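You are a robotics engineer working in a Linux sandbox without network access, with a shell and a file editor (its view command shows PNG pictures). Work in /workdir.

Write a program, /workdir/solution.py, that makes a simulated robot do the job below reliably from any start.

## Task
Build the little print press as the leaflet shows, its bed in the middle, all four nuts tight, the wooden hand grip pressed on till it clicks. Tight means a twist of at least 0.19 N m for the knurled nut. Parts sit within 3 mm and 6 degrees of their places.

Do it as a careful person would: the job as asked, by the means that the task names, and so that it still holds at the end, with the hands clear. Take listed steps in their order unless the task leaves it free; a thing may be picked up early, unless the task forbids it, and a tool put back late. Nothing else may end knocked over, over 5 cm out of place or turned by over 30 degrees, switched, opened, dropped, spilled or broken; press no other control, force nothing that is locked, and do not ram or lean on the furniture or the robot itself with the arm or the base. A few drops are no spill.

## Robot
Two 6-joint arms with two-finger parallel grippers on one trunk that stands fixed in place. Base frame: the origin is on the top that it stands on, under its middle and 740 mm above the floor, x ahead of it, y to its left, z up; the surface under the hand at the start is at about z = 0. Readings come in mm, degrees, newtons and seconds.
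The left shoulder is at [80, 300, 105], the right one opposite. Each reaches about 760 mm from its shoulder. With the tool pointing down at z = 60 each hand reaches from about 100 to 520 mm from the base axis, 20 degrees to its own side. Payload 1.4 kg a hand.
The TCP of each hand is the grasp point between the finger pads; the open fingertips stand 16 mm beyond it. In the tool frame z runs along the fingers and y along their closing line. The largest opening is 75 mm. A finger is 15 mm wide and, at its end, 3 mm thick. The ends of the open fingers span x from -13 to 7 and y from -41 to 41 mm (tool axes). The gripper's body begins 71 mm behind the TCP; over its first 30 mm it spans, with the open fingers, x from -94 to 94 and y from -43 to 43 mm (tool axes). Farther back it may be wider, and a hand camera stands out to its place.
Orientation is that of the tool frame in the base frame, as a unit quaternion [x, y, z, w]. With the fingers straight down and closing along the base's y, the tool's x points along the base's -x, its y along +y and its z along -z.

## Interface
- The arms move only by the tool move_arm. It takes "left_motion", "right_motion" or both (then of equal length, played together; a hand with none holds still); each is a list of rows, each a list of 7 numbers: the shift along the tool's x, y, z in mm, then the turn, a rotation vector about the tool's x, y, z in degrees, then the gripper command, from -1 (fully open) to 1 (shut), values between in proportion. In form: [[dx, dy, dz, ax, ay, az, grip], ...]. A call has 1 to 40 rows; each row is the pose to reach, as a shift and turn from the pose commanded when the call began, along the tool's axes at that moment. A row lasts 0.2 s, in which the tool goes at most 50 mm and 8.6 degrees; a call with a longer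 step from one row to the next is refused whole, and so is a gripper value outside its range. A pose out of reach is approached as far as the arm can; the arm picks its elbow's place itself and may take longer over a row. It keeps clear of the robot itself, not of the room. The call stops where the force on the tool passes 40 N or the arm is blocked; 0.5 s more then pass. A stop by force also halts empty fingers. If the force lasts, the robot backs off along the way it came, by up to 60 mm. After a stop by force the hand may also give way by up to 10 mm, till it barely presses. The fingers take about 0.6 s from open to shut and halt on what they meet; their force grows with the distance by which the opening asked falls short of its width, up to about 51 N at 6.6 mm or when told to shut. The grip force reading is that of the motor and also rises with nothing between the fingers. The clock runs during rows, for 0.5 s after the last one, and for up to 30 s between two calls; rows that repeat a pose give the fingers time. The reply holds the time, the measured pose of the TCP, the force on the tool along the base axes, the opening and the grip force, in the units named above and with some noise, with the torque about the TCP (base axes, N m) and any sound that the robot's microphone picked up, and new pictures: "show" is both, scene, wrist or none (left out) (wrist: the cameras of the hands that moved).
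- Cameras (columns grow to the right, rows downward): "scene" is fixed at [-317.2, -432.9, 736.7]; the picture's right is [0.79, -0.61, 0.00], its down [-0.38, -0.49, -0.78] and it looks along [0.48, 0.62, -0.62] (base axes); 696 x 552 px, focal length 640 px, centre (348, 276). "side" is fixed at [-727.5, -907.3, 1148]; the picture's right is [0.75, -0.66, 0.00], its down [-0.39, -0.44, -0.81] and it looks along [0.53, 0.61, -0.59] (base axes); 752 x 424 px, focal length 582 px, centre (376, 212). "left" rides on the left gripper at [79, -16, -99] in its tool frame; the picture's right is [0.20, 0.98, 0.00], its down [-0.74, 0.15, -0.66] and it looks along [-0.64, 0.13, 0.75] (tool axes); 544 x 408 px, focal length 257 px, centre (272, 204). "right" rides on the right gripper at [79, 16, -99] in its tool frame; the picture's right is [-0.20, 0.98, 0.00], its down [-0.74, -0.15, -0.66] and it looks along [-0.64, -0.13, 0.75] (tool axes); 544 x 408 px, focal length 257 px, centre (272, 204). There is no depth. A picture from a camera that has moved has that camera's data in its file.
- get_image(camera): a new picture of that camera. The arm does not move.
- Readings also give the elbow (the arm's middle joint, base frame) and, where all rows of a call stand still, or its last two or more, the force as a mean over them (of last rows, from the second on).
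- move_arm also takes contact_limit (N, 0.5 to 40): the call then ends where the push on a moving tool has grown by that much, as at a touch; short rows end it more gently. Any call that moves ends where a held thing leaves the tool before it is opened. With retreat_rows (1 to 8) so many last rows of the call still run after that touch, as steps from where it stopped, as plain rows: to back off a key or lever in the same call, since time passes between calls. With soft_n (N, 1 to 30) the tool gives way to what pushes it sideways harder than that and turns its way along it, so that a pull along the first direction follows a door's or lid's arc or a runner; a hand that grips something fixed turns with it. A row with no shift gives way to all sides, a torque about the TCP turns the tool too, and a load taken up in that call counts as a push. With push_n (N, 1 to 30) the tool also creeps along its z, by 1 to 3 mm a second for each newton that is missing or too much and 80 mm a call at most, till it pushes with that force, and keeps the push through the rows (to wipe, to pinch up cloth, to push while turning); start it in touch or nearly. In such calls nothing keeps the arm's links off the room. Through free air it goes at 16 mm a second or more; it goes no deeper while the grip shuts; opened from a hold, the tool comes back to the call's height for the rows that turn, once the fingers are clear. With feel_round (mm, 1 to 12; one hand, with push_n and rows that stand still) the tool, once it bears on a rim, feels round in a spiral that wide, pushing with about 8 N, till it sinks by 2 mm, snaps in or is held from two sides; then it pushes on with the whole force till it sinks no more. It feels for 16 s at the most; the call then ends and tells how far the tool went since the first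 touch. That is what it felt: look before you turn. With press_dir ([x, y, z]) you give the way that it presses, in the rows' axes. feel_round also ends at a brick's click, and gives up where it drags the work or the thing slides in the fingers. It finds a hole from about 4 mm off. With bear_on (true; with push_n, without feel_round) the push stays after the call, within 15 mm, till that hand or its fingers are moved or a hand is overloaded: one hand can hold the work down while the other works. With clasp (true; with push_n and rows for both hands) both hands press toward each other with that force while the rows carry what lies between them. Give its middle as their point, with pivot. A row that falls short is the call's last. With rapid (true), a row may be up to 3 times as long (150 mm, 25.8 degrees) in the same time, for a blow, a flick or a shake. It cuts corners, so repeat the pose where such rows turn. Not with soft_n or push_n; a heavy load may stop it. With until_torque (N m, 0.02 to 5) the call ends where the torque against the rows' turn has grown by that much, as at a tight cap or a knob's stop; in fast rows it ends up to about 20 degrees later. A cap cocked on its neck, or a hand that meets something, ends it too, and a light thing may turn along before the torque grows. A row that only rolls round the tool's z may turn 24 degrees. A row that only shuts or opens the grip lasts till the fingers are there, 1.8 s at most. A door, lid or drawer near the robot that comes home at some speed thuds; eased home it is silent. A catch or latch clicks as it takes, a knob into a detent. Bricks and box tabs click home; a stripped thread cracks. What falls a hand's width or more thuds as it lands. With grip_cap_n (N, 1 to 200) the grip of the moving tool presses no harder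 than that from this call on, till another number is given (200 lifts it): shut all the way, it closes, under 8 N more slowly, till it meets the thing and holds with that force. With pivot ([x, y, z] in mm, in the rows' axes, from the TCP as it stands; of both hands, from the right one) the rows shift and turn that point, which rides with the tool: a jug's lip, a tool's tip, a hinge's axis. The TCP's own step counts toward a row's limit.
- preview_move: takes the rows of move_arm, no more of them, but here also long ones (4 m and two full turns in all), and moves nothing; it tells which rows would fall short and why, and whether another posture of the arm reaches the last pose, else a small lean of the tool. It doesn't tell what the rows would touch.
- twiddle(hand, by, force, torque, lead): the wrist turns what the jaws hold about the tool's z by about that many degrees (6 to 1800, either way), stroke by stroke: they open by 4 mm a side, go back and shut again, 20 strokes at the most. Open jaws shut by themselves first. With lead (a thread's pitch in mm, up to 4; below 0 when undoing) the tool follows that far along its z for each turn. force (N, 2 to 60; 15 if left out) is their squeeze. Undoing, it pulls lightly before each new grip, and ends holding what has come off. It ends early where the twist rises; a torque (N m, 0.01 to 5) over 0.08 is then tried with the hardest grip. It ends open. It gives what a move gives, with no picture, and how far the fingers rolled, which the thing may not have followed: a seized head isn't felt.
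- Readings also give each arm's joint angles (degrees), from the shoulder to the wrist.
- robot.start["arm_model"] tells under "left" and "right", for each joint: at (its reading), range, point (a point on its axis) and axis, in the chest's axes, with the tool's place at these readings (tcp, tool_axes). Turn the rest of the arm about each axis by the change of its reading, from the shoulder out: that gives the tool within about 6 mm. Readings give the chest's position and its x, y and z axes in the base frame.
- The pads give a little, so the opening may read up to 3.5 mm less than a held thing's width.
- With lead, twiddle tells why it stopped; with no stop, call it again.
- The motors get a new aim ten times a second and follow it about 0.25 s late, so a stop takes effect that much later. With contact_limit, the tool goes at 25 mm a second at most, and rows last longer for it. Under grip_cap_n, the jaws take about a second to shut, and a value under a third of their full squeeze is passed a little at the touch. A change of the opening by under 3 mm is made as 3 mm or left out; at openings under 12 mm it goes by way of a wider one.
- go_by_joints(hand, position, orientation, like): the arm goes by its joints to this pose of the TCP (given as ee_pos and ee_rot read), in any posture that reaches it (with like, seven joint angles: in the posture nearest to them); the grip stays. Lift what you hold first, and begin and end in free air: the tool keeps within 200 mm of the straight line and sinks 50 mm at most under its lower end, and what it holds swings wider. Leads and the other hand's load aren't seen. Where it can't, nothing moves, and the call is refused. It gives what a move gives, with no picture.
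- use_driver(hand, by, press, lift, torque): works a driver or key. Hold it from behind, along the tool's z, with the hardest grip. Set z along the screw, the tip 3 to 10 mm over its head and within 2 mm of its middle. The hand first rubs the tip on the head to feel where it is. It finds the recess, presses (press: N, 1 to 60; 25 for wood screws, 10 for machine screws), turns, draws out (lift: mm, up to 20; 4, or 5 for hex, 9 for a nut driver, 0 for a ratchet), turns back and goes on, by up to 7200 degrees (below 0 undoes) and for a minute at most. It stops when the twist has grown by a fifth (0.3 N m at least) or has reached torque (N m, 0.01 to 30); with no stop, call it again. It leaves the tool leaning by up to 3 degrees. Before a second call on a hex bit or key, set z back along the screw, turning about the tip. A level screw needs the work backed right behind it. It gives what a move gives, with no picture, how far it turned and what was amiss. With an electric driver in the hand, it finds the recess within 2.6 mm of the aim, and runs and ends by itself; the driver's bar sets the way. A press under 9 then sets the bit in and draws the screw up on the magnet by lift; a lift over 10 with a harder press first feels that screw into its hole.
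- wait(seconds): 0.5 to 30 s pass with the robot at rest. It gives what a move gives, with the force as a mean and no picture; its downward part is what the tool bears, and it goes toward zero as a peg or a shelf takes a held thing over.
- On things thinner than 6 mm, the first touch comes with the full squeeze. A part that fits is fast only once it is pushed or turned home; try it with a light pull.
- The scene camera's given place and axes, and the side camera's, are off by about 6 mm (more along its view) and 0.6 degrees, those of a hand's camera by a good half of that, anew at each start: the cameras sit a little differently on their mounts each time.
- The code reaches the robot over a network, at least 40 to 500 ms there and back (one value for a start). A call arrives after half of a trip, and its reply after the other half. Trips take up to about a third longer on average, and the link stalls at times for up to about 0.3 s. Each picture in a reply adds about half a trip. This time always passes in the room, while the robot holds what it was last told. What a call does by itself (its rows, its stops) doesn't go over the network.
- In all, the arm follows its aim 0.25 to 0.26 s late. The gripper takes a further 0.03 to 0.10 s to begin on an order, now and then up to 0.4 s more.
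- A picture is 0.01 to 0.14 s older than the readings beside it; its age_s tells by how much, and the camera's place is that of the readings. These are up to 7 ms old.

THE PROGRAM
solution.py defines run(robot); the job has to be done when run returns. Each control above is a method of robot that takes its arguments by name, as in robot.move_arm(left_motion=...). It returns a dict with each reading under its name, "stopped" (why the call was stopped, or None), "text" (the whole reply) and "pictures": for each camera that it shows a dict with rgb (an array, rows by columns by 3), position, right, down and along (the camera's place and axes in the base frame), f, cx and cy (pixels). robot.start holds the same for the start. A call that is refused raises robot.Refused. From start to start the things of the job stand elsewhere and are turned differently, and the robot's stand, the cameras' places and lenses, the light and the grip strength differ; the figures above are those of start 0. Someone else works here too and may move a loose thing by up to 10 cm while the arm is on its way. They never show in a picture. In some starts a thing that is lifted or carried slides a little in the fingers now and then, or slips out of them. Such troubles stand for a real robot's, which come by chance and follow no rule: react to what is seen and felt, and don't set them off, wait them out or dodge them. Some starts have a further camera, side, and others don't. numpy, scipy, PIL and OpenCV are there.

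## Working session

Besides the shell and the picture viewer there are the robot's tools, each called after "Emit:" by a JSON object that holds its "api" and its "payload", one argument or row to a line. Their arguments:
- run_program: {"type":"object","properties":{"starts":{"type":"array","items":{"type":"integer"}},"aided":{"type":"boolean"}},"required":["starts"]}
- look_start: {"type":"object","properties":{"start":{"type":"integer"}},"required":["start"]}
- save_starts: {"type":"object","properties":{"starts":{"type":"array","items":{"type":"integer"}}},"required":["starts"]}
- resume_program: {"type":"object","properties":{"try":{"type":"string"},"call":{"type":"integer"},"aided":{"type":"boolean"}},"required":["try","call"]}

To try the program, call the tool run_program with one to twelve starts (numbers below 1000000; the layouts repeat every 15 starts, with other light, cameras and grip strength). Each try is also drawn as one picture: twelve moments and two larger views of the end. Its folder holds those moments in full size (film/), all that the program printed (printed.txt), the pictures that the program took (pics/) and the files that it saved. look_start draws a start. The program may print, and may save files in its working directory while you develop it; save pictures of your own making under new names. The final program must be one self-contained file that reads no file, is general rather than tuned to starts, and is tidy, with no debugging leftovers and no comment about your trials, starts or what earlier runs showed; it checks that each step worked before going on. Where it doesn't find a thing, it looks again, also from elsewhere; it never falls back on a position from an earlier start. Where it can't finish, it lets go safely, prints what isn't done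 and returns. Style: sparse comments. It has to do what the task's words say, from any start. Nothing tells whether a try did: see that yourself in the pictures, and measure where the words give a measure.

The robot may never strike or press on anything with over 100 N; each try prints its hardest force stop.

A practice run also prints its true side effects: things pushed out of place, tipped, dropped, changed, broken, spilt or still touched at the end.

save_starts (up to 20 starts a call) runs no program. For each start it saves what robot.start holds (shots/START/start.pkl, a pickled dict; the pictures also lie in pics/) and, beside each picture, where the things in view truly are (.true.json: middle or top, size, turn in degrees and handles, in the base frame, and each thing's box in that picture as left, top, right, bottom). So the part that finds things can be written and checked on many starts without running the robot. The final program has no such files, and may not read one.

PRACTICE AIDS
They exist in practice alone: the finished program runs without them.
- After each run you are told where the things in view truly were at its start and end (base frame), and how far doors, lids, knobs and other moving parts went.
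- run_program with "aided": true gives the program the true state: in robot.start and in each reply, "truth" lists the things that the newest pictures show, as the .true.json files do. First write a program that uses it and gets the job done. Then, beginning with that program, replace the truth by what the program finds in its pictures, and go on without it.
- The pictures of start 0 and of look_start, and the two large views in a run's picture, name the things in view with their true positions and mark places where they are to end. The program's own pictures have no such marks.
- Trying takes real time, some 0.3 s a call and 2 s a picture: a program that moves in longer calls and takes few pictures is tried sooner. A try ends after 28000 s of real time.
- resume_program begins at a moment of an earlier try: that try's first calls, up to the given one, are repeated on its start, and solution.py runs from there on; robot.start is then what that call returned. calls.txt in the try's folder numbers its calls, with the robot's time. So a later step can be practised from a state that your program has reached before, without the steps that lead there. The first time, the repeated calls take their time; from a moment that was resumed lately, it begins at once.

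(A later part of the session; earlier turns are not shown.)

```bash
cd /workdir && cat src/f_scene.py
```

```text
# ---------------------------------------------------------------- knowing where things are

UNKNOWNS = 2 * len(ARM_DOUBT) + 6


class Thing:
    """A thing on the table (no parent), on the base or in a hand; local is its pose there.

    anchor tells how a place on the table that was measured by an arm moves when that arm's errors are revised.
    """

    def __init__(self, kind, local, parent=None):
        self.kind, self.local, self.parent = kind, local, parent
        self.sure, self.done, self.seat = True, False, None
        self.eye, self.nearest, self.evidence = None, np.inf, 0.0
        self.anchor = np.zeros((6, UNKNOWNS))

    @property
    def at(self):
        return self.parent.at @ self.local if self.parent else self.local

    @property
    def guided(self):
        return bool(self.parent) and self.seat is not None

    def doubt(self, mm, degrees):
        if not self.parent:
            return lying_doubt(self.kind, mm, degrees)
        return spread(2, 2) if self.guided else spread(min(mm, 4), degrees)


def leaflet_pose(x, y, yaw):
    return flat(x, y, 0, yaw) @ turn(1, 30)


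class Leaflet:
    """Finds the standing leaflet by letting every picture vote for its outline."""

    def __init__(self):
        places = itertools.product(range(390, 620, 10), range(-330, 331, 15), range(-24, 25, 4))
        self.poses = np.array([leaflet_pose(*place) for place in places], np.float32)
        self.votes = np.zeros(len(self.poses))
        rim = [((0, y, z), (0, 0, way)) for y in np.linspace(-190, 190, 9) for z, way in ((0, 1), (301, -1))]
        rim += [((0, side * 210, z), (0, -side, 0)) for z in np.linspace(25, 270, 6) for side in (1, -1)]
        self.points = np.float32([[np.add(p, np.multiply(way, side * d)) for p, way in rim for d in (7, 16)] for side in (1, -1)])

    def vote(self, view, free):
        seen = np.float32(inv(view.camera)) @ self.poses
        paint = np.where(free, view.paint("paper"), np.nan).astype(np.float32)
        inside, outside = (cv2.remap(paint, np.float32(view.project(p @ seen[:, :3, :3].transpose(0, 2, 1) + seen[:, None, :3, 3])),
                                     None, cv2.INTER_NEAREST, borderValue=np.nan) for p in self.points)
        self.votes += np.nansum(inside - outside, 1)

    def obstacles(self):
        return [(LEAFLET, self.poses[self.votes.argmax()].astype(float))] if self.votes.max() > 12 else []


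class Scene:
    """The things found so far, and one Kalman filter for the errors of both arms and the base's pose."""

    def __init__(self, robot):
        self.robot = robot
        self.state = np.zeros(UNKNOWNS)
        self.doubt = np.diag(np.r_[ARM_DOUBT, ARM_DOUBT, np.zeros(6)] ** 2)
        self.slots = {side: np.arange(len(ARM_DOUBT)) + i * len(ARM_DOUBT) for i, side in enumerate(("left", "right"))}
        self.arms = [Arm(robot, side, self.state[slot[0]:slot[-1] + 1]) for side, slot in self.slots.items()]
        self.things, self.base, self.leaflet = [], None, Leaflet()
        self.trunk, self.stands = (trunk_shape([arm.foot for arm in self.arms]), np.eye(4)), {}
        self.fallen, self.hints, self.left_edge = set(), [], 415.0

    def other(self, arm):
        return self.arms[arm is self.arms[0]]

    def of(self, kind):
        return [thing for thing in self.things if thing.kind.family is kind]

    def missing(self):
        return [kind for kind in (BASE,) + PARTS if sum(t.sure and t.evidence > 0.8 for t in self.of(kind)) < kind.count]

    def right_edge(self):
        """Farther to the right there is another table, with things that are not of this job."""
        return self.base.at[1, 3] - 630 if self.base else -690

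    def within_reach(self, points):
        reach = np.min([np.linalg.norm((points - arm.foot)[..., :2], axis=-1) for arm in self.arms], 0)
        return (reach > 55) & (reach < 640) & (points[..., 0] > -100) & (points[..., 1] > self.right_edge())

    def room(self, arm, skip=(), parked=False):
        other = self.other(arm)
        obstacles = [(thing.kind.shape, thing.at) for thing in self.things if thing not in skip and thing is not arm.load]
        obstacles += [(kind.stand, at) for kind, at in self.stands.items()] + [self.trunk]
        obstacles += self.leaflet.obstacles() + other.body(park_joints(other) if parked else other.q)
        return Room(arm, obstacles, self.left_edge)

    def hide(self, view, arms):
        """Rule out the trunk and these arms in a picture, except behind the press or a held part close by."""
        bare = np.ones_like(view.free)
        for shape, at in [self.trunk] + [part for arm in arms for part in arm.body(arm.q)]:
            view.cover(bare, shape.cages(), at, 2)
        for thing in self.things:
            if thing.parent and thing.sure and apart(view.camera, thing.at)[0] < 220:
                view.cover(bare, thing.kind.shape.cages(), thing.at, 8, 1)
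        view.free &= bare

    def glance(self, picture):
        """Use a fixed camera's picture to find the leaflet, and for hints where to look."""
        view = View(picture)
        self.hide(view, self.arms)
        self.leaflet.vote(view, view.free > 0)
        self.search(None, view)

    def calibrate(self, arm):
        """Find the camera's true seat from the outline of the open fingers."""
        fingers, view = Thing(FINGERS, np.eye(4), arm), arm.picture()
        note_view(view, arm)  #D
        return self.measure(arm, view, fingers, spread(0.12, 0.1), least=0.62)

    def look(self, arm, mistrust=0.0):
        view = arm.picture()
        keep = np.exp(-np.linalg.norm(arm.read_q - arm.last_seen) / 30 - 0.01)
        passing = self.slots[arm.side][PASSING]
        self.state[passing] *= keep
        self.doubt[passing] *= keep
        self.doubt[:, passing] *= keep
        self.doubt[passing, passing] += (1 - keep ** 2 + mistrust ** 2) * ARM_DOUBT[PASSING] ** 2
        arm.last_seen = arm.read_q
        view.camera = arm.at @ arm.mount
        arm.mask(view)
        self.hide(view, [self.other(arm)])
        note_view(view, arm)  #D
        return view

    def slopes(self, arm, view, thing, at):
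        """How the filter's state moves a thing in the picture, in the thing's own axes."""
        slopes, slot = adjoint(inv(at)) @ thing.anchor if thing else np.zeros((6, UNKNOWNS)), self.slots[arm.side]
        from_camera = -adjoint(inv(at) @ view.camera)
        slopes[:, slot[16:]] += from_camera
        if thing is None or thing.parent is not arm:
            tool_slopes = jacobian(frames(arm.foot, arm.q)) @ arm.error_terms(arm.read_q)
            slopes[:, slot[:16]] += from_camera @ adjoint(inv(arm.mount)) @ tool_slopes
        if thing and self.base and self.base in (thing, thing.parent):
            slopes[:, -6:] = adjoint(inv(at) @ self.base.at)
        return slopes

    def occluders(self, view, thing, at):
        """What may hide a thing that is at this pose; what rests on it goes along with it."""
        back = inv(view.camera)
        near = [(t.kind.shape, at @ t.local if thing and t.parent is thing else t.at) for t in self.things if t is not thing and t.sure]
        near += [(kind.stand, place) for kind, place in self.stands.items() if kind is WHEEL]
        return [(shape, back @ place) for shape, place in near if np.linalg.norm((place - at)[:3, 3]) < 230]

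    def learn(self, arm, view, thing, fit, own):
        """Share out what a fit tells between the filter and the thing, whose own doubt is given."""
        ray, size = inv(fit.seen)[:3, 3], thing.kind.size
        far = np.linalg.norm(ray)
        slopes = self.slopes(arm, view, thing, thing.at)
        noise = np.linalg.inv(fit.info + np.linalg.inv(spread(300, 300))) + spread(far / 1300, far / size / 8)
        scale = 0.25 * far / view.f / size + 0.008 * thing.kind.rolls + fit.shape.rough / size / max(fit.share, 0.25) / 2
        noise[:3, :3] += np.outer(ray, ray) * scale ** 2
        surprise = log6(inv(thing.at) @ view.camera @ fit.seen)
        weights = np.linalg.inv(slopes @ self.doubt @ slopes.T + own + noise)
        strain = surprise @ weights @ surprise
        note("   learn", thing.kind.name, "d", surprise[:3], np.degrees(surprise[3:]), "strain %.1f" % strain)  #D
        # A weak fit of a loose thing may be a false one: ask more of it, and leave room to take its step back.
        loose = thing.parent is None and thing is not self.base
        weakness = loose * ramp(-fit.quality, -0.9, -0.6)
        if strain > 60 - 46 * weakness:
            return False
        gain, false = self.doubt @ slopes.T @ weights, min(0.8, 0.5 * weakness + loose * (strain / 50) ** 2)
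        step = gain @ surprise
        self.state += step
        self.doubt += false * np.outer(step, step) - (1 - false) * gain @ slopes @ self.doubt
        self.doubt = (self.doubt + self.doubt.T) / 2
        thing.local = thing.local @ exp6(own @ weights @ surprise)
        for other in self.things:
            other.local = other.local @ exp6(adjoint(inv(other.at)) @ other.anchor @ step)
            stand = self.stands.get(other.kind)
            if stand is not None and apart(stand, other.at)[0] < 45:
                self.stands[other.kind] = stand @ exp6(adjoint(inv(stand)) @ other.anchor @ step)
        if loose:
            slopes[:, self.slots[arm.side][PASSING]] = 0
            thing.anchor = thing.anchor - adjoint(thing.at) @ own @ np.linalg.inv(own + noise) @ slopes
        if self.base:
            self.base.local = self.base.local @ exp6(self.state[-6:])
            self.state[-6:] = 0
        view.camera = arm.at @ arm.mount
        return True

    def floor(self, at):
        """The height of what a thing would lie on there."""
        below = [(kind.stand, place) for kind, place in self.stands.items()] + [(BASE.shape, t.at) for t in self.of(BASE) if t.sure]
        tops = [shape.centres[0, 2] + shape.halves[0, 2] for shape, place in below
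                if np.all(np.abs((inv(place) @ at)[:2, 3] - shape.centres[0, :2]) < shape.halves[0, :2])]
        return max(tops, default=0.0)

    def places(self, kind, at, eye):
        """Poses on the line of sight from eye at which a thing would be borne, each with how unlikely it is."""
        def on(level):
            return shift(*(at[:3, 3] - eye) * (level - at[2, 3]) / (at[2, 3] - eye[2])) @ at

        lying = on(kind.rise if kind is BASE else self.floor(at) + kind.rise)
        if kind.home not in self.stands:
            return [(on(z), 0.0) for z in kind.perches] + [(lying, 0.07 * bool(kind.perches))]
        perched = on(kind.perches[-1])
        x, y = (inv(self.stands[kind.home]) @ perched)[:2, 3]
        off = np.hypot(x / 2, np.abs(np.subtract(kind.slots, y)).min())
        if off > 25 or abs(perched[2, 3] - lying[2, 3]) < 1:
            return [(lying, 0.0)]
        return [(perched, 0.1 * ramp(off, 5, 14)), (lying, 0.08 * ramp(-off, -12, -4))]

    def measure(self, arm, view, thing, *doubts, least=0.55):
        """Fit a thing where it is expected, within ever wider doubts. Tells whether it was there."""
        kind, loose = thing.kind, thing.parent is None and thing is not self.base
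        places, fits = [(thing.at, 0.0)], []
        if loose:
            places = self.places(kind, thing.at, thing.at[:3, 3] + UP if thing.eye is None else thing.eye)
            if kind in (BRASS, WHEEL):
                places += [(at @ turn(2, 180), odds + 0.03) for at, odds in places[:1]]
        for tier, own in enumerate(doubts):
            for at, odds in places:
                slopes = self.slopes(arm, view, thing, at)
                doubt = slopes @ self.doubt @ slopes.T + own + spread(0.4, 0.4)
                found = locate(view, kind.shape, inv(view.camera) @ at, doubt, self.occluders(view, thing, at), odds + 0.06 * tier)
                fits += [(fit, own) for fit in found]
            fit, own = max(fits, key=lambda option: option[0].merit(0.3 if loose else 0.05))
            if fit.quality > 0.78 and fit.strain() < 25:
                break
        note_fit("measure", kind, fit)  #D
        if fit.quality < least + loose * kind.family.plain or (loose and fit.colour < 0.15):
            return False
        if thing is self.base:
            self.doubt[-6:, -6:] += own
            own = np.zeros((6, 6))
        before, thing.local = thing.local, view.camera @ fit.guess if loose else thing.local
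        if not self.learn(arm, view, thing, fit, own):
            thing.local = before
            return False
        if thing.parent is not arm and not thing.guided:
            self.sighted(view, thing, fit)
        return True

    def sighted(self, view, thing, fit):
        kind, thing.eye = thing.kind, view.camera[:3, 3]
        thing.evidence += fit.quality * min(1, fit.share + 0.2)
        # Beyond the things the table may end at a wall.
        self.left_edge = max(self.left_edge, (thing.at[1, 3] + 125) * (thing.evidence > 0.8))
        if kind.stand and abs(thing.at[2, 3] - kind.perches[0]) < 3 and apart(self.stands.get(kind, thing.at), thing.at)[0] < 45:
            self.stands[kind] = flat(*thing.at[:2, 3], 0, heading(thing.at))
            if kind is BRASS and not self.of(STEEL):
                # The steel roller is hard to tell from the wood that it mirrors: check the next cradle for it.
                self.things.append(Thing(STEEL, thing.at @ shift(y=STEEL.slots[0])))
                self.things[-1].sure, self.things[-1].anchor = False, thing.anchor

    def forget(self, thing):
        self.things.remove(thing)
        if thing.evidence <= 1:
            self.stands.pop(thing.kind, None)
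        else:
            self.hints += [(thing.kind.family, carry(shift(*thing.at[:2, 3]) @ turn(2, a), (70, 0, 8))) for a in range(0, 360, 60)]

    def share(self, view, thing):
        """How much of a thing's outline should show in a picture."""
        seen = inv(view.camera) @ thing.at
        near = 0 < seen[2, 3] and np.linalg.norm(seen[:3, 3]) < 250 + 2 * thing.kind.size
        return near and Outline(view, thing.kind.shape, seen, self.occluders(view, thing, thing.at)).share

    def in_view(self, view, thing):
        if self.base not in (thing, thing.parent or thing):
            return self.share(view, thing) > 0.72
        return self.share(view, thing) > (0.22 if thing is self.base and not thing.sure else 0.5)

    def scan(self, arm, view, things):
        """Check these loose things if the picture shows them, then search it for what is missing."""
        for thing in sorted(things, key=lambda t: -t.kind.size):
            if not (thing.guided and thing.sure) and self.in_view(view, thing):
                missed, thing.sure = not thing.sure, self.measure(arm, view, thing, thing.doubt(3, 3))
                if not thing.sure and (missed or 0 < thing.evidence < 0.8) and thing is not self.base:
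                    self.forget(thing)
        self.search(arm, view)

    def search(self, arm, view):
        """Look for missing things on each patch of their paint that nothing explains yet."""
        if arm and self.fallen.intersection(self.missing()) and self.base and self.base.sure and self.share(view, self.base) > 0.08:
            self.measure(arm, view, self.base, lying_doubt(BASE, 0.3, 0.15), least=0.7)
        for colours in ALIKE:
            missing = self.missing()
            kinds = [kind for family in (BASE,) + PARTS for kind in [family] + family.tumbles * (family in self.fallen)
                     if kind.shape.colour in colours and (family in missing or len(colours) > 1)]
            wanted = {kind.family for kind in kinds if kind.family in missing}
            for pixels in self.patches(view, colours, bool(wanted & self.fallen - {BASE})) if wanted else ():
                self.identify(arm, view, pixels, kinds)

    def patches(self, view, colours, on_press):
        """Patches of these paints beside the known things, and if asked also those on the press."""
        free, plain = np.ones_like(view.free), view.paint("black") < 0.5
        for thing in sorted((t for t in self.things if t.sure), key=lambda t: t.at[2, 3]):
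            bare = on_press and self.base in (thing, thing.parent) and thing.kind.shape.colour not in colours
            view.cover(free, thing.kind.shape.cages(), thing.at, 3 if on_press and not bare else 1, bare * (2 if thing is self.base else 1))
        for shape, at in self.leaflet.obstacles():
            view.cover(free, shape.cages(), at)
        mask = np.uint8((np.max([view.paint(colour) for colour in colours], 0) > 0.45) & ((free == 1) | (free == 2) & plain))
        mask = cv2.morphologyEx(mask * view.free, cv2.MORPH_OPEN, np.ones((2, 2)))
        _, labels, stats, _ = cv2.connectedComponentsWithStats(cv2.morphologyEx(mask, cv2.MORPH_CLOSE, np.ones((3, 3))))
        areas = stats[1:, cv2.CC_STAT_AREA]
        return [np.argwhere(labels == i + 1)[:, ::-1] for i in np.argsort(-areas)[:14] if areas[i] > 30]

    def ledges(self, kind, view, pixel):
        """The heights at which a fallen part that shows there could be lying on the press."""
        if kind.family not in self.fallen or kind is BASE or not (self.base and self.base.sure):
            return []
        top = max([PLATE + 22] + [t.at[2, 3] + t.kind.shape.bounds()[1][2] for t in self.things if t.done])
        return [z for z in np.arange(PLATE, top + 6, 12) + kind.rise
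                if np.all(np.abs(carry(inv(self.base.at), view.on_level(pixel, z + kind.core[:, 2].mean()))[:2]) < (90, 110))]

    def identify(self, arm, view, pixels, kinds):
        """Let these kinds compete for a patch; where none wins or it is too far off, keep it as a hint."""
        middle, eye, options = pixels.mean(0), view.camera[:3, 3], []
        for kind in kinds:
            level = min(self.places(kind, shift(*view.on_level(middle, 12)), eye), key=lambda place: place[1])[0][2, 3]
            for z, askew in [(level, False)] + [(z, True) for z in self.ledges(kind, view, middle)]:
                spot = view.on_level(middle, z + 10 if askew else 12)
                area = cv2.contourArea(cv2.convexHull(np.float32(view.project(carry(inv(view.camera) @ flat(*spot[:2], z, 45), kind.core)))))
                if self.within_reach(spot) and 0.22 * area < len(pixels) < (8 if kind is GUIDE else 3) * area:
                    self.hints.append((kind.family, spot * (1, 1, 0.2 if askew else 1)))
                    if arm and np.linalg.norm(spot - eye) < (200 if askew else 290) + 2 * kind.size:
                        options += [(score, kind, at, askew) for score, at in proposals(view, kind, pixels, z)]
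        options.sort(key=lambda option: -option[0])
        finds = []
        for score, kind, at, askew in options[:8 if any(option[3] for option in options) else 5]:
            if score > max(0.2, 0.6 * options[0][0]):
                fit = self.fit_anew(arm, view, kind, at, askew)
                painted = fit.colour > 0.25 or askew and kind is STEEL
                if painted and fit.share > (0.6 if kind is not BASE else 0.33 if self.base else 0.45):
                    merit = fit.merit() + 0.2 * fit.covers(pixels) - 0.02 * (kind.count == 0) - 0.04 * askew
                    finds.append((merit, fit, kind, askew))
        if finds:
            _, fit, kind, askew = max(finds, key=lambda find: find[0])
            if fit.quality > 0.64 + kind.family.plain + max(0, 0.8 - fit.share) * (kind is not BASE) and kind.family in self.missing():
                self.adopt(arm, view, kind, fit, askew)

    def fit_anew(self, arm, view, kind, at, askew):
        slopes, ray = self.slopes(arm, view, None, at), (inv(at) @ view.camera)[:3, 3]
        doubt = spread(1.5 + kind.size / 35, (1 if kind.rolls else 12, 12, 6) if askew else (1, 1, 5))
        errors = slopes @ self.doubt @ slopes.T
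        doubt[3:, 3:] += errors[3:, 3:]
        doubt[:3, :3] += np.outer(ray, ray) * ((errors[2, 2] + (50 if askew else 16 * bool(kind.perches))) / ray[2] ** 2 + 0.01 ** 2)
        others = self.occluders(view, self.base if kind is BASE else None, at)
        fit = max(locate(view, kind.shape, inv(view.camera) @ at, doubt, others, rounds=2 if askew else 1), key=Fit.merit)
        note_fit("anew" + "*" * askew, kind, fit)  #D
        return fit

    def lodged(self, kind, seen, eye):
        """The pose close to this on the line of sight at which a part rests on the press, if there is one."""
        press, points = [t for t in self.things if t.done or t is self.base], np.vstack([kind.hull[:, :3], kind.core])
        for step in sorted(np.arange(-0.07, 0.08, 0.01), key=abs):
            at = shift(*(seen[:3, 3] - eye) * step) @ seen
            if -3.5 < min(t.kind.shape.distance(carry(inv(t.at) @ at, points)).min() for t in press) < 1:
                return at
        return None

    def adopt(self, arm, view, kind, fit, askew):
        """Take a new find for a thing that had gone astray, or else for one not seen before."""
        seen, eye = view.camera @ fit.seen, view.camera[:3, 3]
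        if askew:
            at = self.lodged(kind, seen, eye)
            if at is None or any(t.done and apart(t.at, seen)[0] < 12 for t in self.of(kind.family)):
                return
            thing, own = Thing(kind, inv(self.base.at) @ at, self.base), spread(1.5, 3)
        else:
            at, _ = min(self.places(kind, seen, eye), key=lambda place: apart(place[0], seen)[0] + 100 * place[1])
            thing, own = Thing(kind, flat(*at[:3, 3], heading(at))), lying_doubt(kind, 30, 20) + spread((0, 0, 4 * (kind is GUIDE)), 0)
        # From afar, what lies right beside its like is the same one seen again.
        blurred = np.linalg.norm(fit.seen[:3, 3]) / 30
        clash = [t for t in self.things if t.kind.shape.distance(carry(inv(t.at) @ thing.at, kind.core)).min()
                 < blurred * (t.kind.family is kind.family and not t.done) - 4]
        firm = [t for t in clash if t.sure and (t.parent or t is self.base or t.evidence > fit.quality - 0.2)]
        if any(kind is not BASE or not t.parent for t in firm):
            return
        old = self.base
        if kind is BASE:
            self.base = thing
            self.doubt[-6:], self.doubt[:, -6:] = 0, 0
            self.doubt[-6:, -6:], own = own, np.zeros((6, 6))
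        if not self.learn(arm, view, thing, fit, own):
            self.base = old
        elif kind is BASE and old:
            self.base, old.sure = old, True
            old.local = min((thing.local @ m for m, _ in BASE.turns), key=lambda m: apart(m, old.local)[1])
            self.doubt[-6:], self.doubt[:, -6:] = 0, 0
            self.doubt[-6:, -6:] = lying_doubt(BASE, 3, 2)
            self.sighted(view, old, fit)
        else:
            for ghost in clash:
                if ghost not in firm and ghost is not self.base:
                    self.forget(ghost)
            kin = self.of(kind.family)
            if len(kin) == kind.family.count:
                self.forget(min((t for t in kin if not t.sure or t.evidence <= 0.8), key=lambda t: (t.sure, apart(t.at, thing.at)[0])))
            self.things.append(thing)
            self.sighted(view, thing, fit)
            thing.nearest = np.linalg.norm(fit.seen[:3, 3])
            note("found", kind.name, thing.at[:3, 3], heading(thing.at), "tumbled" * (kind.count == 0), thing.at[2, :3] if askew else "")  #D


def lying_doubt(kind, mm, degrees):
    return spread((mm, mm, 0.7 if kind.perches else 0.2), (0.2, 0.2, degrees))


def held_doubt(thing, mm):
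    """A held thing can slide and turn between the pads, but hardly out of their plane."""
    pads = adjoint(inv(thing.local) @ shift(z=8))
    return pads @ spread((mm, 0.25, mm), (0.5, 1.3 * mm, 0.5)) @ pads.T


def park_joints(arm):
    return np.array([8.0 * arm.sign, -25, 12, 78, 0, 0])
```

```bash
cd /workdir && cat src/h_job.py
```

```text
# ---------------------------------------------------------------- the job

class Job:
    def __init__(self, robot):
        self.robot, self.scene = robot, Scene(robot)
        self.survey = Survey(self.scene)
        self.seats = {kind: list(kind.seats) for kind in PARTS}
        self.centred, self.bed_slack = False, 1.2

    # -- getting about

    def travel(self, arm, goal):
        """Take the arm to these joint angles on a clear way, with the other arm parked."""
        self.park(self.scene.other(arm))
        self.drive(arm, goal)

    def park(self, arm):
        if np.abs(arm.q - park_joints(arm)).max() > 8:
            self.drive(arm, park_joints(arm))

    def drive(self, arm, goal):
        for _ in range(3):
            room, hand = self.scene.room(arm), arm.hand(max(arm.gap, arm.opening))
            stops = next(filter(arm.may, itertools.islice(room.routes(arm.q, goal, hand), 12)), None)
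            arrived = stops is not None and arm.follow(stops)
            note("no way", arm.side, stops is None, arm.q, goal) if not arrived else None  #D
            arm.check_hold()
            if arrived:
                return
            self.edge_out(arm, room, hand)
        raise Trouble("no clear way for the arm")

    def edge_out(self, arm, room, hand):
        """Make a short move to where there is more room, upward if that will do."""
        steps = joints(arm.foot, np.array([shift(*RNG.normal((0, 0, 6), 11)) @ arm.at @ exp6(np.r_[0, 0, 0, RNG.normal(0, 0.05, 3)])
                                           for _ in range(80)]))
        steps = [q for q in steps if leeway(arm.foot, q - room.offset) > 1.5 and np.abs(q - arm.q).max() < 20]
        steps.sort(key=lambda q: -sum(room.clearance(p, hand) for p in ((arm.q + q) / 2, q)) - frames(arm.foot, q)[-1][2, 3] / 2)
        for q in steps[:8]:
            if arm.may([arm.q, q]):
                arm.follow([arm.q, q])
                return

    # -- looking

    def start(self):
        scene = self.scene
        for name, picture in self.robot.start["pictures"].items():
            if name not in ("left", "right"):
                scene.glance(picture)
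        for arm in scene.arms:
            calibrated = scene.calibrate(arm)
            arm.follow([arm.q, park_joints(arm)])
            if not calibrated:
                scene.calibrate(arm)
        self.overlook()
        self.explore(lambda: not scene.missing(), 20)

    def overlook(self):
        self.scene.glance(self.robot.get_image(camera="scene")["pictures"]["scene"])

    def explore(self, enough, limit):
        scene = self.scene
        for _ in range(limit):
            choice = None if enough() else self.survey.next_view()
            if choice is None:
                break
            arm, q = choice
            arm.opening = OPEN
            try:
                self.travel(arm, q)
            except Trouble as trouble:
                print(f"Trouble: {trouble}.")
            view = scene.look(arm)
            scene.leaflet.vote(view, view.free > 0)
            scene.scan(arm, view, scene.things)
            self.survey.mark(arm, view)

    def find_base(self, arm, view):
        """Measure the base; where little of it shows, the blocks on its posts stand in."""
        scene, found = self.scene, False
        if scene.share(view, scene.base) < 0.12:
            for block in scene.of(TALL) + scene.of(YOKE):
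                if block.done and scene.share(view, block) > 0.25:
                    found |= scene.measure(arm, view, block, spread(0.4, 0.4), least=0.65)
        doubts = [lying_doubt(BASE, 0.3, 0.15)] + [lying_doubt(BASE, 8, 4)] * (not found)
        if not (scene.measure(arm, view, scene.base, *doubts, least=0.45) or found):
            scene.base.sure = False
            scene.search(arm, view)
            self.survey.start_over()
            raise Trouble("the base is not where it was")

    def follow(self, arm, view, kind, *slides):
        """Measure the bed or the brass roller, which have play on the press."""
        thing = self.scene.of(kind)[0]
        found = self.scene.measure(arm, view, thing, *(spread((mm, 0.5, 0.3), (0.2, 0.2, 0.4)) for mm in slides), least=0.6)
        thing.local = flat(*thing.local[:2, 3], thing.seat[2, 3], heading(thing.local))
        return found

    def sight(self, arm, base=True):
        """Measure the held thing, and the base with it."""
        scene, thing = self.scene, arm.load
        view = scene.look(arm)
        arm.check_hold()
        if base:
            self.find_base(arm, view)
            if thing.kind in BEARERS:
                self.follow(arm, view, BEARERS[thing.kind], 0.7)
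        doubts = [held_doubt(thing, mm) for mm in (1, 4, 12)]
        if scene.share(view, thing) > 0.1 and not scene.measure(arm, view, thing, *doubts, least=0.5):
            thing.sure = False
            raise Trouble(f"the {thing.kind.name} cannot be made out in the hand")

    def target(self, kind, seat):
        """A seat as it truly is: it goes with the part that bears it."""
        if kind not in BEARERS:
            return seat
        bearer = self.scene.of(BEARERS[kind])[0]
        return bearer.local @ inv(bearer.seat) @ seat

    def offset(self, thing, seat):
        """How far a part's ends are from their places at most, as last seen."""
        ends = [(side * thing.kind.span, 0, 0) for side in (1, -1)]
        return np.abs(carry(inv(self.scene.base.at @ self.target(thing.kind, seat)) @ thing.at, ends) - ends).max(0)

    def tilt(self, thing):
        return np.degrees(np.arccos(min(1, (inv(self.scene.base.at) @ thing.at)[2, 2])))

    # -- picking up and putting down

    def pick(self, move):
        """Take the thing as planned. Tells False where it has to be planned anew."""
        scene, source = self.scene, move.source
        arm, thing, kind, planned = source.arm, source.thing, source.kind, source.at @ move.take
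        arm.opening = OPEN
        self.travel(arm, joints(arm.foot, planned @ move.grip @ shift(z=-source.standoff)))
        view = scene.look(arm)
        if kind.family in scene.fallen and thing.nearest > 230 and not thing.guided:
            # From afar, the ways in which it may lie are hard to tell apart.
            thing.sure, thing.nearest = False, 0
            scene.search(arm, view)
            if thing not in scene.things:
                scene.things[-1].nearest = 0
                return False
        thing.sure = scene.measure(arm, view, thing, thing.doubt(4, 4))
        scene.scan(arm, view, [t for t in scene.things if t is not thing and apart(t.at, planned)[0] < 110 + t.kind.size / 2])
        if not thing.sure or apart(thing.at, planned)[0] > 15:
            arm.failed += [planned @ move.grip] * (not thing.sure)
            self.survey.start_over()
            return False
        reach = on_table(arm, kind, thing.at, scene.room(arm, [thing]), [move.grip], source.pinch)
        turns = [apart(thing.at @ m, planned)[1] for m, _ in reach.turns]
        if min(turns) > 15 or not np.isfinite(reach.cost(0, np.argmin(turns))):
            return False
        take = reach.turns[np.argmin(turns)][0]
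        self.grasp(reach, thing, take @ move.grip)
        at = thing.at @ take
        lift = LIFT if thing.parent is None else POST_TOP + 17 + kind.rise - at[2, 3]
        held = inv(arm.at) @ at
        thing.local, thing.parent, arm.load = shift(held[0, 3], 0, held[2, 3]) @ pose(move.grip[:3, :3].T), arm, thing
        thing.anchor = 0 * thing.anchor
        arm.line(shift(z=lift) @ arm.at, 8)
        arm.check_hold()
        return True

    def grasp(self, reach, thing, grip):
        """From the standoff, close the fingers on a part; grip is the tool's pose in its axes."""
        arm, kind, opening, tool = reach.arm, reach.kind, reach.opening, thing.at @ grip
        small = kind.size < 70
        back, near = tool @ shift(z=-reach.standoff), shift(z=-22 if small else -30)
        arm.fingers(opening)
        if not arm.may([arm.q] + [joints(arm.foot, tool @ step) for step in (near, np.eye(4))]):
            raise Trouble(f"the arm's own body is in the way to the {kind.name}")
        arm.line(tool @ near)
        if not thing.guided:
            # A small part shows its distance only from close by, but then better than the arm's readings do.
            view = self.scene.look(arm, mistrust=3 * small)
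            seen = self.scene.measure(arm, view, thing, thing.doubt(10 if small else 2.5, 3), least=0.45)
            if np.any(np.greater(apart(tool, thing.at @ grip), (30, 12))) or not seen and self.scene.share(view, thing) > 0.5:
                arm.line(back)
                raise Trouble(f"the {kind.name} is not where it was")
            tool = thing.at @ grip
            back = tool @ shift(z=-reach.standoff)
        arm.settle(tool @ near, 1.5, tool[:3, 2], tries=2)
        if not arm.line(tool, 8, contact_limit=8):
            short = -(inv(tool) @ arm.at)[2, 3]
            if short > 7:
                arm.line(back)
                raise Trouble(f"the fingers met something on the way to the {kind.name}")
            tool = tool @ shift(z=-short - 1.5)
        arm.settle(tool, 0.8, tool[:3, 0], tries=2)
        arm.fingers(0)
        note("GRIP", kind.name, "gap", arm.gap, "off", log6(inv(tool) @ arm.at)[:3])  #D
        if not arm.holds(kind):
            arm.fingers(opening)
            arm.line(back)
            raise Trouble(f"the fingers missed the {kind.name}")

    def let_go(self, arm, parent, local):
        thing, arm.load = arm.load, None
        thing.parent, thing.local = parent, local
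        arm.fingers(min(OPEN, thing.kind.width + 7))

    def put_down(self, goal, put):
        arm, thing, at = goal.arm, goal.arm.load, goal.at @ put
        self.travel(arm, joints(arm.foot, shift(z=LIFT) @ at @ inv(thing.local)))
        if thing.sure:
            planned = thing.local
            self.sight(arm, base=False)
            reach = on_table(arm, thing.kind, goal.at, self.scene.room(arm), [inv(thing.local)], turns=[(put, 0)])
            reach.margin = -2
            if np.hypot(*apart(planned, thing.local)) > 3 and not np.isfinite(reach.cost(0, 0)):
                raise Slip(f"the {thing.kind.name} has slid in the fingers")
            arm.line(shift(z=8) @ at @ inv(thing.local))
            arm.settle(shift(z=8) @ at @ inv(thing.local), 2, tries=1)
        aloft = carry(at, thing.kind.hull[:, :3])[:, 2].min() > 8
        arm.line(shift(z=0 if aloft else -4) @ at @ inv(thing.local), 2, contact_limit=4, free=False)
        thing.sure &= arm.holds(thing.kind)
        self.let_go(arm, None, shift(*(thing.at - at)[:2, 3]) @ goal.at)
        arm.fingers(min(OPEN, thing.kind.width + 2 * PLAY))
        arm.line(arm.at @ shift(z=-STANDOFF))
        thing.kind, thing.eye, thing.nearest = goal.rest, None, 0 if goal.rest is thing.kind else np.inf

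    def lay_down(self, arm):
        """Put the held thing on the table, wherever this grip allows."""
        thing, room = arm.load, self.scene.room(arm, parked=True)
        ways = thing.kind.ways_down(thing.kind)
        for count, at in enumerate(itertools.islice(free_places(self.scene, thing, thing.kind), 900)):
            goal = on_table(arm, thing.kind, at, room, [inv(thing.local)], turns=ways)
            cost, put = goal.best(0)
            if cost < 1 + count / 25:
                return self.put_down(goal, put)
        raise Trouble(f"no place to put the {thing.kind.name} down")

    def empty(self, arm):
        """After trouble: lay down what the hand still holds, or note that it fell."""
        thing = arm.load
        for _ in range(3):
            if arm.load and arm.gap > 3:
                thing.sure &= arm.holds(thing.kind)
                try:
                    self.lay_down(arm)
                except Trouble as trouble:
                    print(f"Trouble: {trouble}.")
        if arm.load:
            if arm.gap > 3:
                arm.line(shift(z=-thing.at[2, 3]) @ arm.at, 4, contact_limit=5, free=False)
            self.let_go(arm, None, flat(*thing.at[:2, 3], thing.kind.rise, heading(thing.at)))
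            thing.sure, thing.eye = False, None
            arm.line(arm.at @ shift(z=-25))
        if not thing.sure:
            self.scene.fallen.add(thing.kind.family)
            self.survey.start_over()
            self.overlook()
            self.explore(lambda: thing.kind.family not in self.scene.missing(), 6)

    def carry_out(self, move):
        """Make a planned move. Where a grip or a way of putting fails, it is chosen less readily from then on."""
        source, goal = move.source, move.goal
        tool = source.at @ move.take @ move.grip
        try:
            if self.pick(move):
                tool = goal.at @ move.put @ move.grip
                if goal.seat is None:
                    self.put_down(goal, move.put)
                else:
                    self.deliver(goal.arm, goal.seat, move.put)
        except Trouble as trouble:
            if not isinstance(trouble, Slip):
                source.arm.failed.append(tool)
            raise

    # -- fitting

    def insert(self, arm, seat):
        """Bring the held part onto its guides and along them, till it is nearly on its seat."""
        base, thing, kind = self.scene.base, arm.load, arm.load.kind
        way, rise = way_in(kind, seat)
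        goal, slack = STOPS.get(kind, (0.0, np.clip(kind.entry / 2.5, 2.5, 8)))

        def tool(distance, nudge=np.eye(4)):
            return base.at @ shift(*(way * distance)) @ self.target(kind, seat) @ nudge @ inv(thing.local)

        def distance():
            return (inv(base.at) @ thing.at - self.target(kind, seat))[:3, 3] @ way

        def fits():
            reach = on_press(arm, kind, base, seat, self.scene.room(arm), [inv(thing.local)])
            reach.margin = -2
            return np.isfinite(reach.cost(0, 0))

        self.travel(arm, joints(arm.foot, tool(rise)))
        self.sight(arm)
        if rise > kind.entry + 25:
            arm.settle(tool(rise), 2, tries=2)
        # One camera judges least well along its line of sight: later tries go mostly that way.
        for attempt, u in enumerate((0, 0, 1, -1, 2, -2, 0, 1.4, -1.4, 3, -3, 0.7, -0.7)):
            if not fits():
                raise Trouble(f"the {kind.name} has slid in the fingers")
            v, yaw = RNG.uniform(-1, 1, 2) * min(1.5, 0.2 * attempt)
            nudge = shift(0, v, u) if kind is WHEEL else flat(u, v, 0, yaw)
            arm.line(tool(kind.entry + 5), 8)
            self.sight(arm)
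            ends = carry(thing.local, [(side * kind.span, 0, 0) for side in (1, -1)])
            arm.settle(tool(kind.entry + 2.5, nudge), 0.65, base.at[:3, :3] @ way, ends)
            first = max(goal - 1.5, kind.entry - 7)
            arm.line(tool(first, nudge), 2, contact_limit=5, free=False)
            note("peck", kind.name, "dist", distance(), "aim", first, arm.force)  #D
            arm.check_hold()
            if distance() < max(first + 3, 2.6):
                for _ in range(3):
                    if distance() > goal + 8:
                        arm.line(tool(goal + 5), 5, contact_limit=8, free=False)
                if goal - 0.5 < distance() < goal + 8:
                    arm.line(tool(goal - 1.5), 2, contact_limit=4, free=False)
                self.sight(arm)
                note("down", kind.name, distance(), self.offset(thing, seat), arm.force, self.tilt(thing))  #D
                # A part that is well within its guides slides the last bit by itself.
                limits = np.where(np.abs(way) > 0.5, slack, 2.5 if kind.entry < 10 or kind.rolls and kind is not WHEEL else 6)
                if np.all(self.offset(thing, shift(*(way * goal)) @ seat) < limits) and (kind is not LINO or self.tilt(thing) < 2):
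                    return
        raise Trouble(f"the {kind.name} does not go onto its guides")

    def deliver(self, arm, seat, put):
        """Put the held part on its guides and let go."""
        scene, thing, kind = self.scene, arm.load, arm.load.kind
        way, rise = way_in(kind, seat)
        try:
            self.insert(arm, seat @ put)
        except Trouble as trouble:
            away = (inv(scene.base.at) @ thing.at - seat)[:3, 3]
            if np.linalg.norm(away - way * (away @ way)) > 12 or away @ way > rise + 10:
                raise
            if arm.gap > 3:
                arm.line(shift(*scene.base.at[:3, :3] @ way * (rise - away @ way)) @ arm.at, 6)
                raise
            print(f"Trouble: {trouble}.")
            scene.fallen.add(kind)
        self.let_go(arm, scene.base, shift(*way * STOPS.get(kind, (0.0,))[0]) @ self.target(kind, seat))
        thing.seat, thing.sure = seat, True
        arm.line(arm.at @ shift(z=-50) if kind is WHEEL else shift(z=rise - STOPS.get(kind, (0.0,))[0]) @ arm.at, 10)
        arm.fingers(OPEN if kind is not NUT else NUT.width + 12)
        if kind is NUT and kind not in scene.fallen:
            return
        view = scene.look(arm)
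        self.find_base(arm, view)
        if kind in BEARERS:
            self.follow(arm, view, BEARERS[kind], 0.7)
        if not scene.measure(arm, view, thing, spread(1.5, 1), spread(5, 5), least=0.5):
            raise self.lost(thing)
        note("inspect", kind.name, thing.sure, log6(inv(self.target(kind, seat)) @ thing.local)[:3], self.offset(thing, seat), self.tilt(thing))  #D

    def finish(self, thing):
        """Complete the step for a part that is on its guides. Tells False where it sits badly."""
        kind, seat, off = thing.kind, thing.seat, self.offset(thing, thing.seat)
        if kind is NUT:
            self.fasten(thing, seat)
        elif kind is WHEEL:
            self.clamp(thing, seat)
        elif np.any(off > (2.6, 2.6, 3)) or kind is LINO and self.tilt(thing) > 1.5:
            return False
        thing.local = flat(*thing.local[:2, 3], seat[2, 3], heading(thing.local)) if kind in (BED, BRASS, TALL, YOKE) else self.target(kind, seat)
        thing.done = True
        if kind is BRASS:
            self.seats[WHEEL] = [other for other in WHEEL.seats if other[0, 0] * seat[0, 0] > 0]
        return True

    def fasten(self, nut, seat):
        """Run a nut down with a light grip that slips when it seats, then tighten it."""
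        scene, wide, squeeze = self.scene, NUT.width + 12, 1.6
        arm, tools = longest_stroke(scene, nut)
        angle = 10 * (len(tools) - 1)
        note("stroke", arm.side, angle, np.degrees(np.arccos(-tools[0][2, 2])))  #D

        def at(tool, z=0.0):
            return shift(*nut.at[:3, 3] + z * UP) @ tool

        def sweep(opening, poses, free):
            arm.opening = opening
            reads = [arm.as_read(joints(arm.foot, tool)) for tool in poses]
            arm.play([arm.sent] + reads[:-1:2] + reads[-1:], 45, 22, free, rapid=True)

        def height():
            view = scene.look(arm)
            self.find_base(arm, view)
            if not scene.measure(arm, view, nut, spread((0.1, 0.1, 2), 0.1)):
                raise self.lost(nut)
            return nut.local[2, 3] - seat[2, 3]

        arm.opening = wide
        self.travel(arm, joints(arm.foot, at(tools[0], 18)))
        left = height()
        arm.line(at(tools[0]))
        arm.settle(at(tools[0]), 1, tries=2)
        for _ in range(16):
            before, seated = left, left < 0.3
            for _ in range(0 if seated else int(np.ceil(400 / angle))):
                sweep(NUT.width - squeeze, [at(tool, -1.2 * i / len(tools)) for i, tool in enumerate(tools)], False)
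                seated = arm.twist > 0.17
                note("S", arm.gap, arm.force, arm.moment)  #D
                nut.local = shift(z=-LEAD * angle / 360 * (not seated)) @ nut.local
                sweep(wide, [at(tool) for tool in tools[::-1]], True)
                if seated:
                    break
            left = height()
            note("left", left, seated)  #D
            if (seated or left < 0.3) and self.tighten(arm, at(tools[0]), nut, angle):
                arm.line(shift(z=25) @ arm.at)
                if height() > 2.5:
                    raise Trouble("a nut is stuck on its thread")
                return
            squeeze = min(4.0, squeeze + 0.5 * (before - left < 0.4))
        raise Trouble("a nut does not run down")

    def tighten(self, arm, tool, nut, limit):
        """Turn a nut in small steps with a full grip. Tells whether it came tight within the limit."""
        arm.settle(tool, 1, tries=2)
        idle = max(0.0, arm.twist)
        arm.fingers(0)
        centre, start, angle, twists = shift(*carry(arm.read @ inv(arm.at), nut.at[:3, 3])), arm.sent, 0.0, [0.0]

        def tight():
            return sum(twists[-2:]) / 2 >= TIGHT or sum(twists[-6:]) / 6 >= 0.8 * TIGHT

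        while angle < limit and not tight():
            angle += np.clip((TIGHT - twists[-1]) / 0.03, 2.5, 6 + len(twists))
            arm.play([centre @ turn(2, -angle) @ inv(centre) @ start], free=False)
            twists.append(arm.twist - idle)
        note("T", idle, angle, np.array(twists))  #D
        # Let the wrist unwind before the fingers open.
        arm.play([centre @ turn(2, 2.5 - angle) @ inv(centre) @ start], free=False)
        arm.fingers(NUT.width + 12)
        if angle >= limit:
            arm.line(tool, 20, 8)
        return tight()

    def clamp(self, wheel, seat):
        """Squeeze the wheel home against the yoke, so that the loose base is not pushed."""
        scene = self.scene
        for _, arm, grip in clamps(scene, seat)[:4]:
            def tool(distance):
                return scene.base.at @ seat @ grip @ shift(z=-distance)

            arm.opening = CLAMP
            self.travel(arm, joints(arm.foot, tool(40)))
            self.find_base(arm, scene.look(arm))
            arm.settle(tool(25), 1, tries=2)
            arm.line(tool(0), 4, contact_limit=6)
            arm.settle(tool(0), 0.8, tries=3)
            for force in (12, 30, 200):
                arm.fingers(0, grip_cap_n=force)
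                note("squeeze", force, arm.gap)  #D
            arm.fingers(CLAMP)
            arm.line(tool(50))
            if any(arm.clicked for arm in scene.arms):
                return
            view = scene.look(arm)
            self.find_base(arm, view)
            if not scene.measure(arm, view, wheel, spread((2, 0.3, 0.3), 1), least=0.4):
                raise self.lost(wheel)
        raise Trouble("the hand grip does not click home")

    def lost(self, thing):
        """Note that a part has left the press, so that it is looked for."""
        thing.sure = False
        self.scene.fallen.add(thing.kind)
        self.survey.start_over()
        return Trouble(f"the {thing.kind.name} is not on the press")

    def bed_offset(self):
        """How far the bed is from the middle, by a look at each of its ends."""
        scene, bed, offsets = self.scene, self.scene.of(BED)[0], []
        self.explore(lambda: scene.base.sure, 12)
        for arm, q in bed_views(scene):
            arm.opening = OPEN
            self.travel(arm, q)
            view = scene.look(arm)
            self.find_base(arm, view)
            if self.follow(arm, view, BED, 2.5, 12):
                offsets.append(bed.local[1, 3])
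                scene.of(LINO)[0].local = self.target(LINO, LINO.seats[0])
        note("BED", np.array(offsets))  #D
        if not offsets or np.ptp(offsets) > 3:
            raise Trouble("the bed cannot be made out")
        return np.mean(offsets)

    def centre_bed(self):
        """Check that the bed is in the middle, and slide it there by one end if it is not."""
        scene, bed, off = self.scene, self.scene.of(BED)[0], self.bed_offset()
        self.centred, self.bed_slack = abs(off) < self.bed_slack, min(2.5, self.bed_slack + 0.45)
        if self.centred:
            return
        reaches = [on_table(arm, BED_ENDS, bed.at, scene.room(arm, [bed], parked=True), opening=63) for arm in scene.arms]
        move = best_move([(reach, reach) for reach in reaches])
        if move is None:
            raise Trouble("no way to the bed's ends")
        arm, way = move.source.arm, scene.base.at[:3, 1]
        arm.opening = OPEN
        self.travel(arm, joints(arm.foot, bed.at @ move.take @ move.grip @ shift(z=-STANDOFF)))
        self.find_base(arm, scene.look(arm))
        self.grasp(move.source, bed, move.take @ move.grip)
        goal = arm.at[:3, 3] @ way - off
        for _ in range(5):
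            left = goal - arm.at[:3, 3] @ way
            note("slide", left, arm.force)  #D
            if abs(left) > 0.4:
                arm.play([shift(*left * way) @ arm.sent], 2, free=False, contact_limit=8)
        arm.fingers(move.source.opening)
        arm.line(arm.at @ shift(z=-STANDOFF))
        for thing in (bed, scene.of(LINO)[0]):
            thing.local = shift(y=-off) @ thing.local

    # -- the order of things

    def advance(self, kind):
        """Do the next thing that brings a part of this kind nearer to its seat."""
        scene = self.scene

        def waiting():
            return [thing for thing in scene.of(kind) if thing.sure and not thing.done]

        self.explore(lambda: waiting() and scene.base and scene.base.sure, 12)
        if not (waiting() and scene.base and scene.base.sure):
            scene.fallen.add(kind)
            self.survey.start_over()
            raise Trouble(f"no {BASE.name if waiting() else kind.name} found")
        placed = sorted((thing for thing in waiting() if thing.parent), key=lambda thing: thing.guided)[:1]
        if placed and placed[0].guided and self.finish(placed[0]):
            return
        if kind is BRASS and len(self.seats[kind]) > 1 and not placed:
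            self.seats[kind] = axle_sides(scene)
        seats = [seat for seat in self.seats[kind] if not any(thing.done and thing.seat is seat for thing in scene.of(kind))]
        upright = [thing for thing in placed or waiting() if thing.kind is kind]
        choices = [upright] * bool(upright) + [[thing] for thing in placed or waiting() if thing.kind is not kind]
        for things, pinch in itertools.product(choices, range(3)):
            goals = seat_goals(scene, things, seats, pinch) if things is upright else turn_goals(scene, things[0], things[0].kind)
            move = plan(scene, things, goals, pinch)
            if move:
                note("PLAN", kind.name, move.source.arm.side, "cost", move.cost, "from", move.source.at[:3, 3], "to", move.goal.at[:3, 3], "grip", move.grip[:3, 3], np.degrees(np.arccos(-move.grip[2, 2])) * np.sign(-move.grip[2, 0]), move.goal.seat is not None, pinch, move.source.kind.flips)  #D
                return self.carry_out(move)
        for thing in waiting():
            thing.sure = False
        self.survey.start_over()
        raise Trouble(f"no way to take the {kind.name} to its place")

    def persist(self, step, enough, troubles):
        """Repeat a step till it is done, clearing up after each trouble."""
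        for _ in range(5 * troubles):
            if enough():
                return True
            note_state(self)  #D
            try:
                step()
            except Trouble as trouble:
                print(f"Trouble: {trouble}.")
                note("TROUBLE", trouble)  #D
                for arm in self.scene.arms:
                    if arm.load:
                        self.empty(arm)
                troubles -= 1
                if not troubles:
                    break
        return enough()

    def done(self, kind):
        return sum(thing.done for thing in self.scene.of(kind)) == kind.count

    def build(self):
        """Follow the leaflet, as far as the steps work out."""
        for kind in PARTS:
            # The nuts are gone over a second time, since one may ease as its neighbour is tightened.
            for _ in range(2 if kind is NUT else 1):
                for thing in self.scene.of(kind):
                    thing.done = False
                if not self.persist(lambda: self.advance(kind), lambda: self.done(kind), 7 + 2 * kind.count):
                    return
        self.persist(self.centre_bed, lambda: self.centred, 4)

    def undone(self):
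        return [kind.name for kind in PARTS if not self.done(kind)] + ["bed in the middle"] * (not self.centred)


def run(robot):
    job = Job(robot)
    for step in (job.start, job.build, *(functools.partial(job.park, arm) for arm in job.scene.arms)):
        try:
            step()
        except Trouble as trouble:
            print(f"Trouble: {trouble}.")
    print("Not done: " + ", ".join(job.undone()) if job.undone() else "The press is built.")
```

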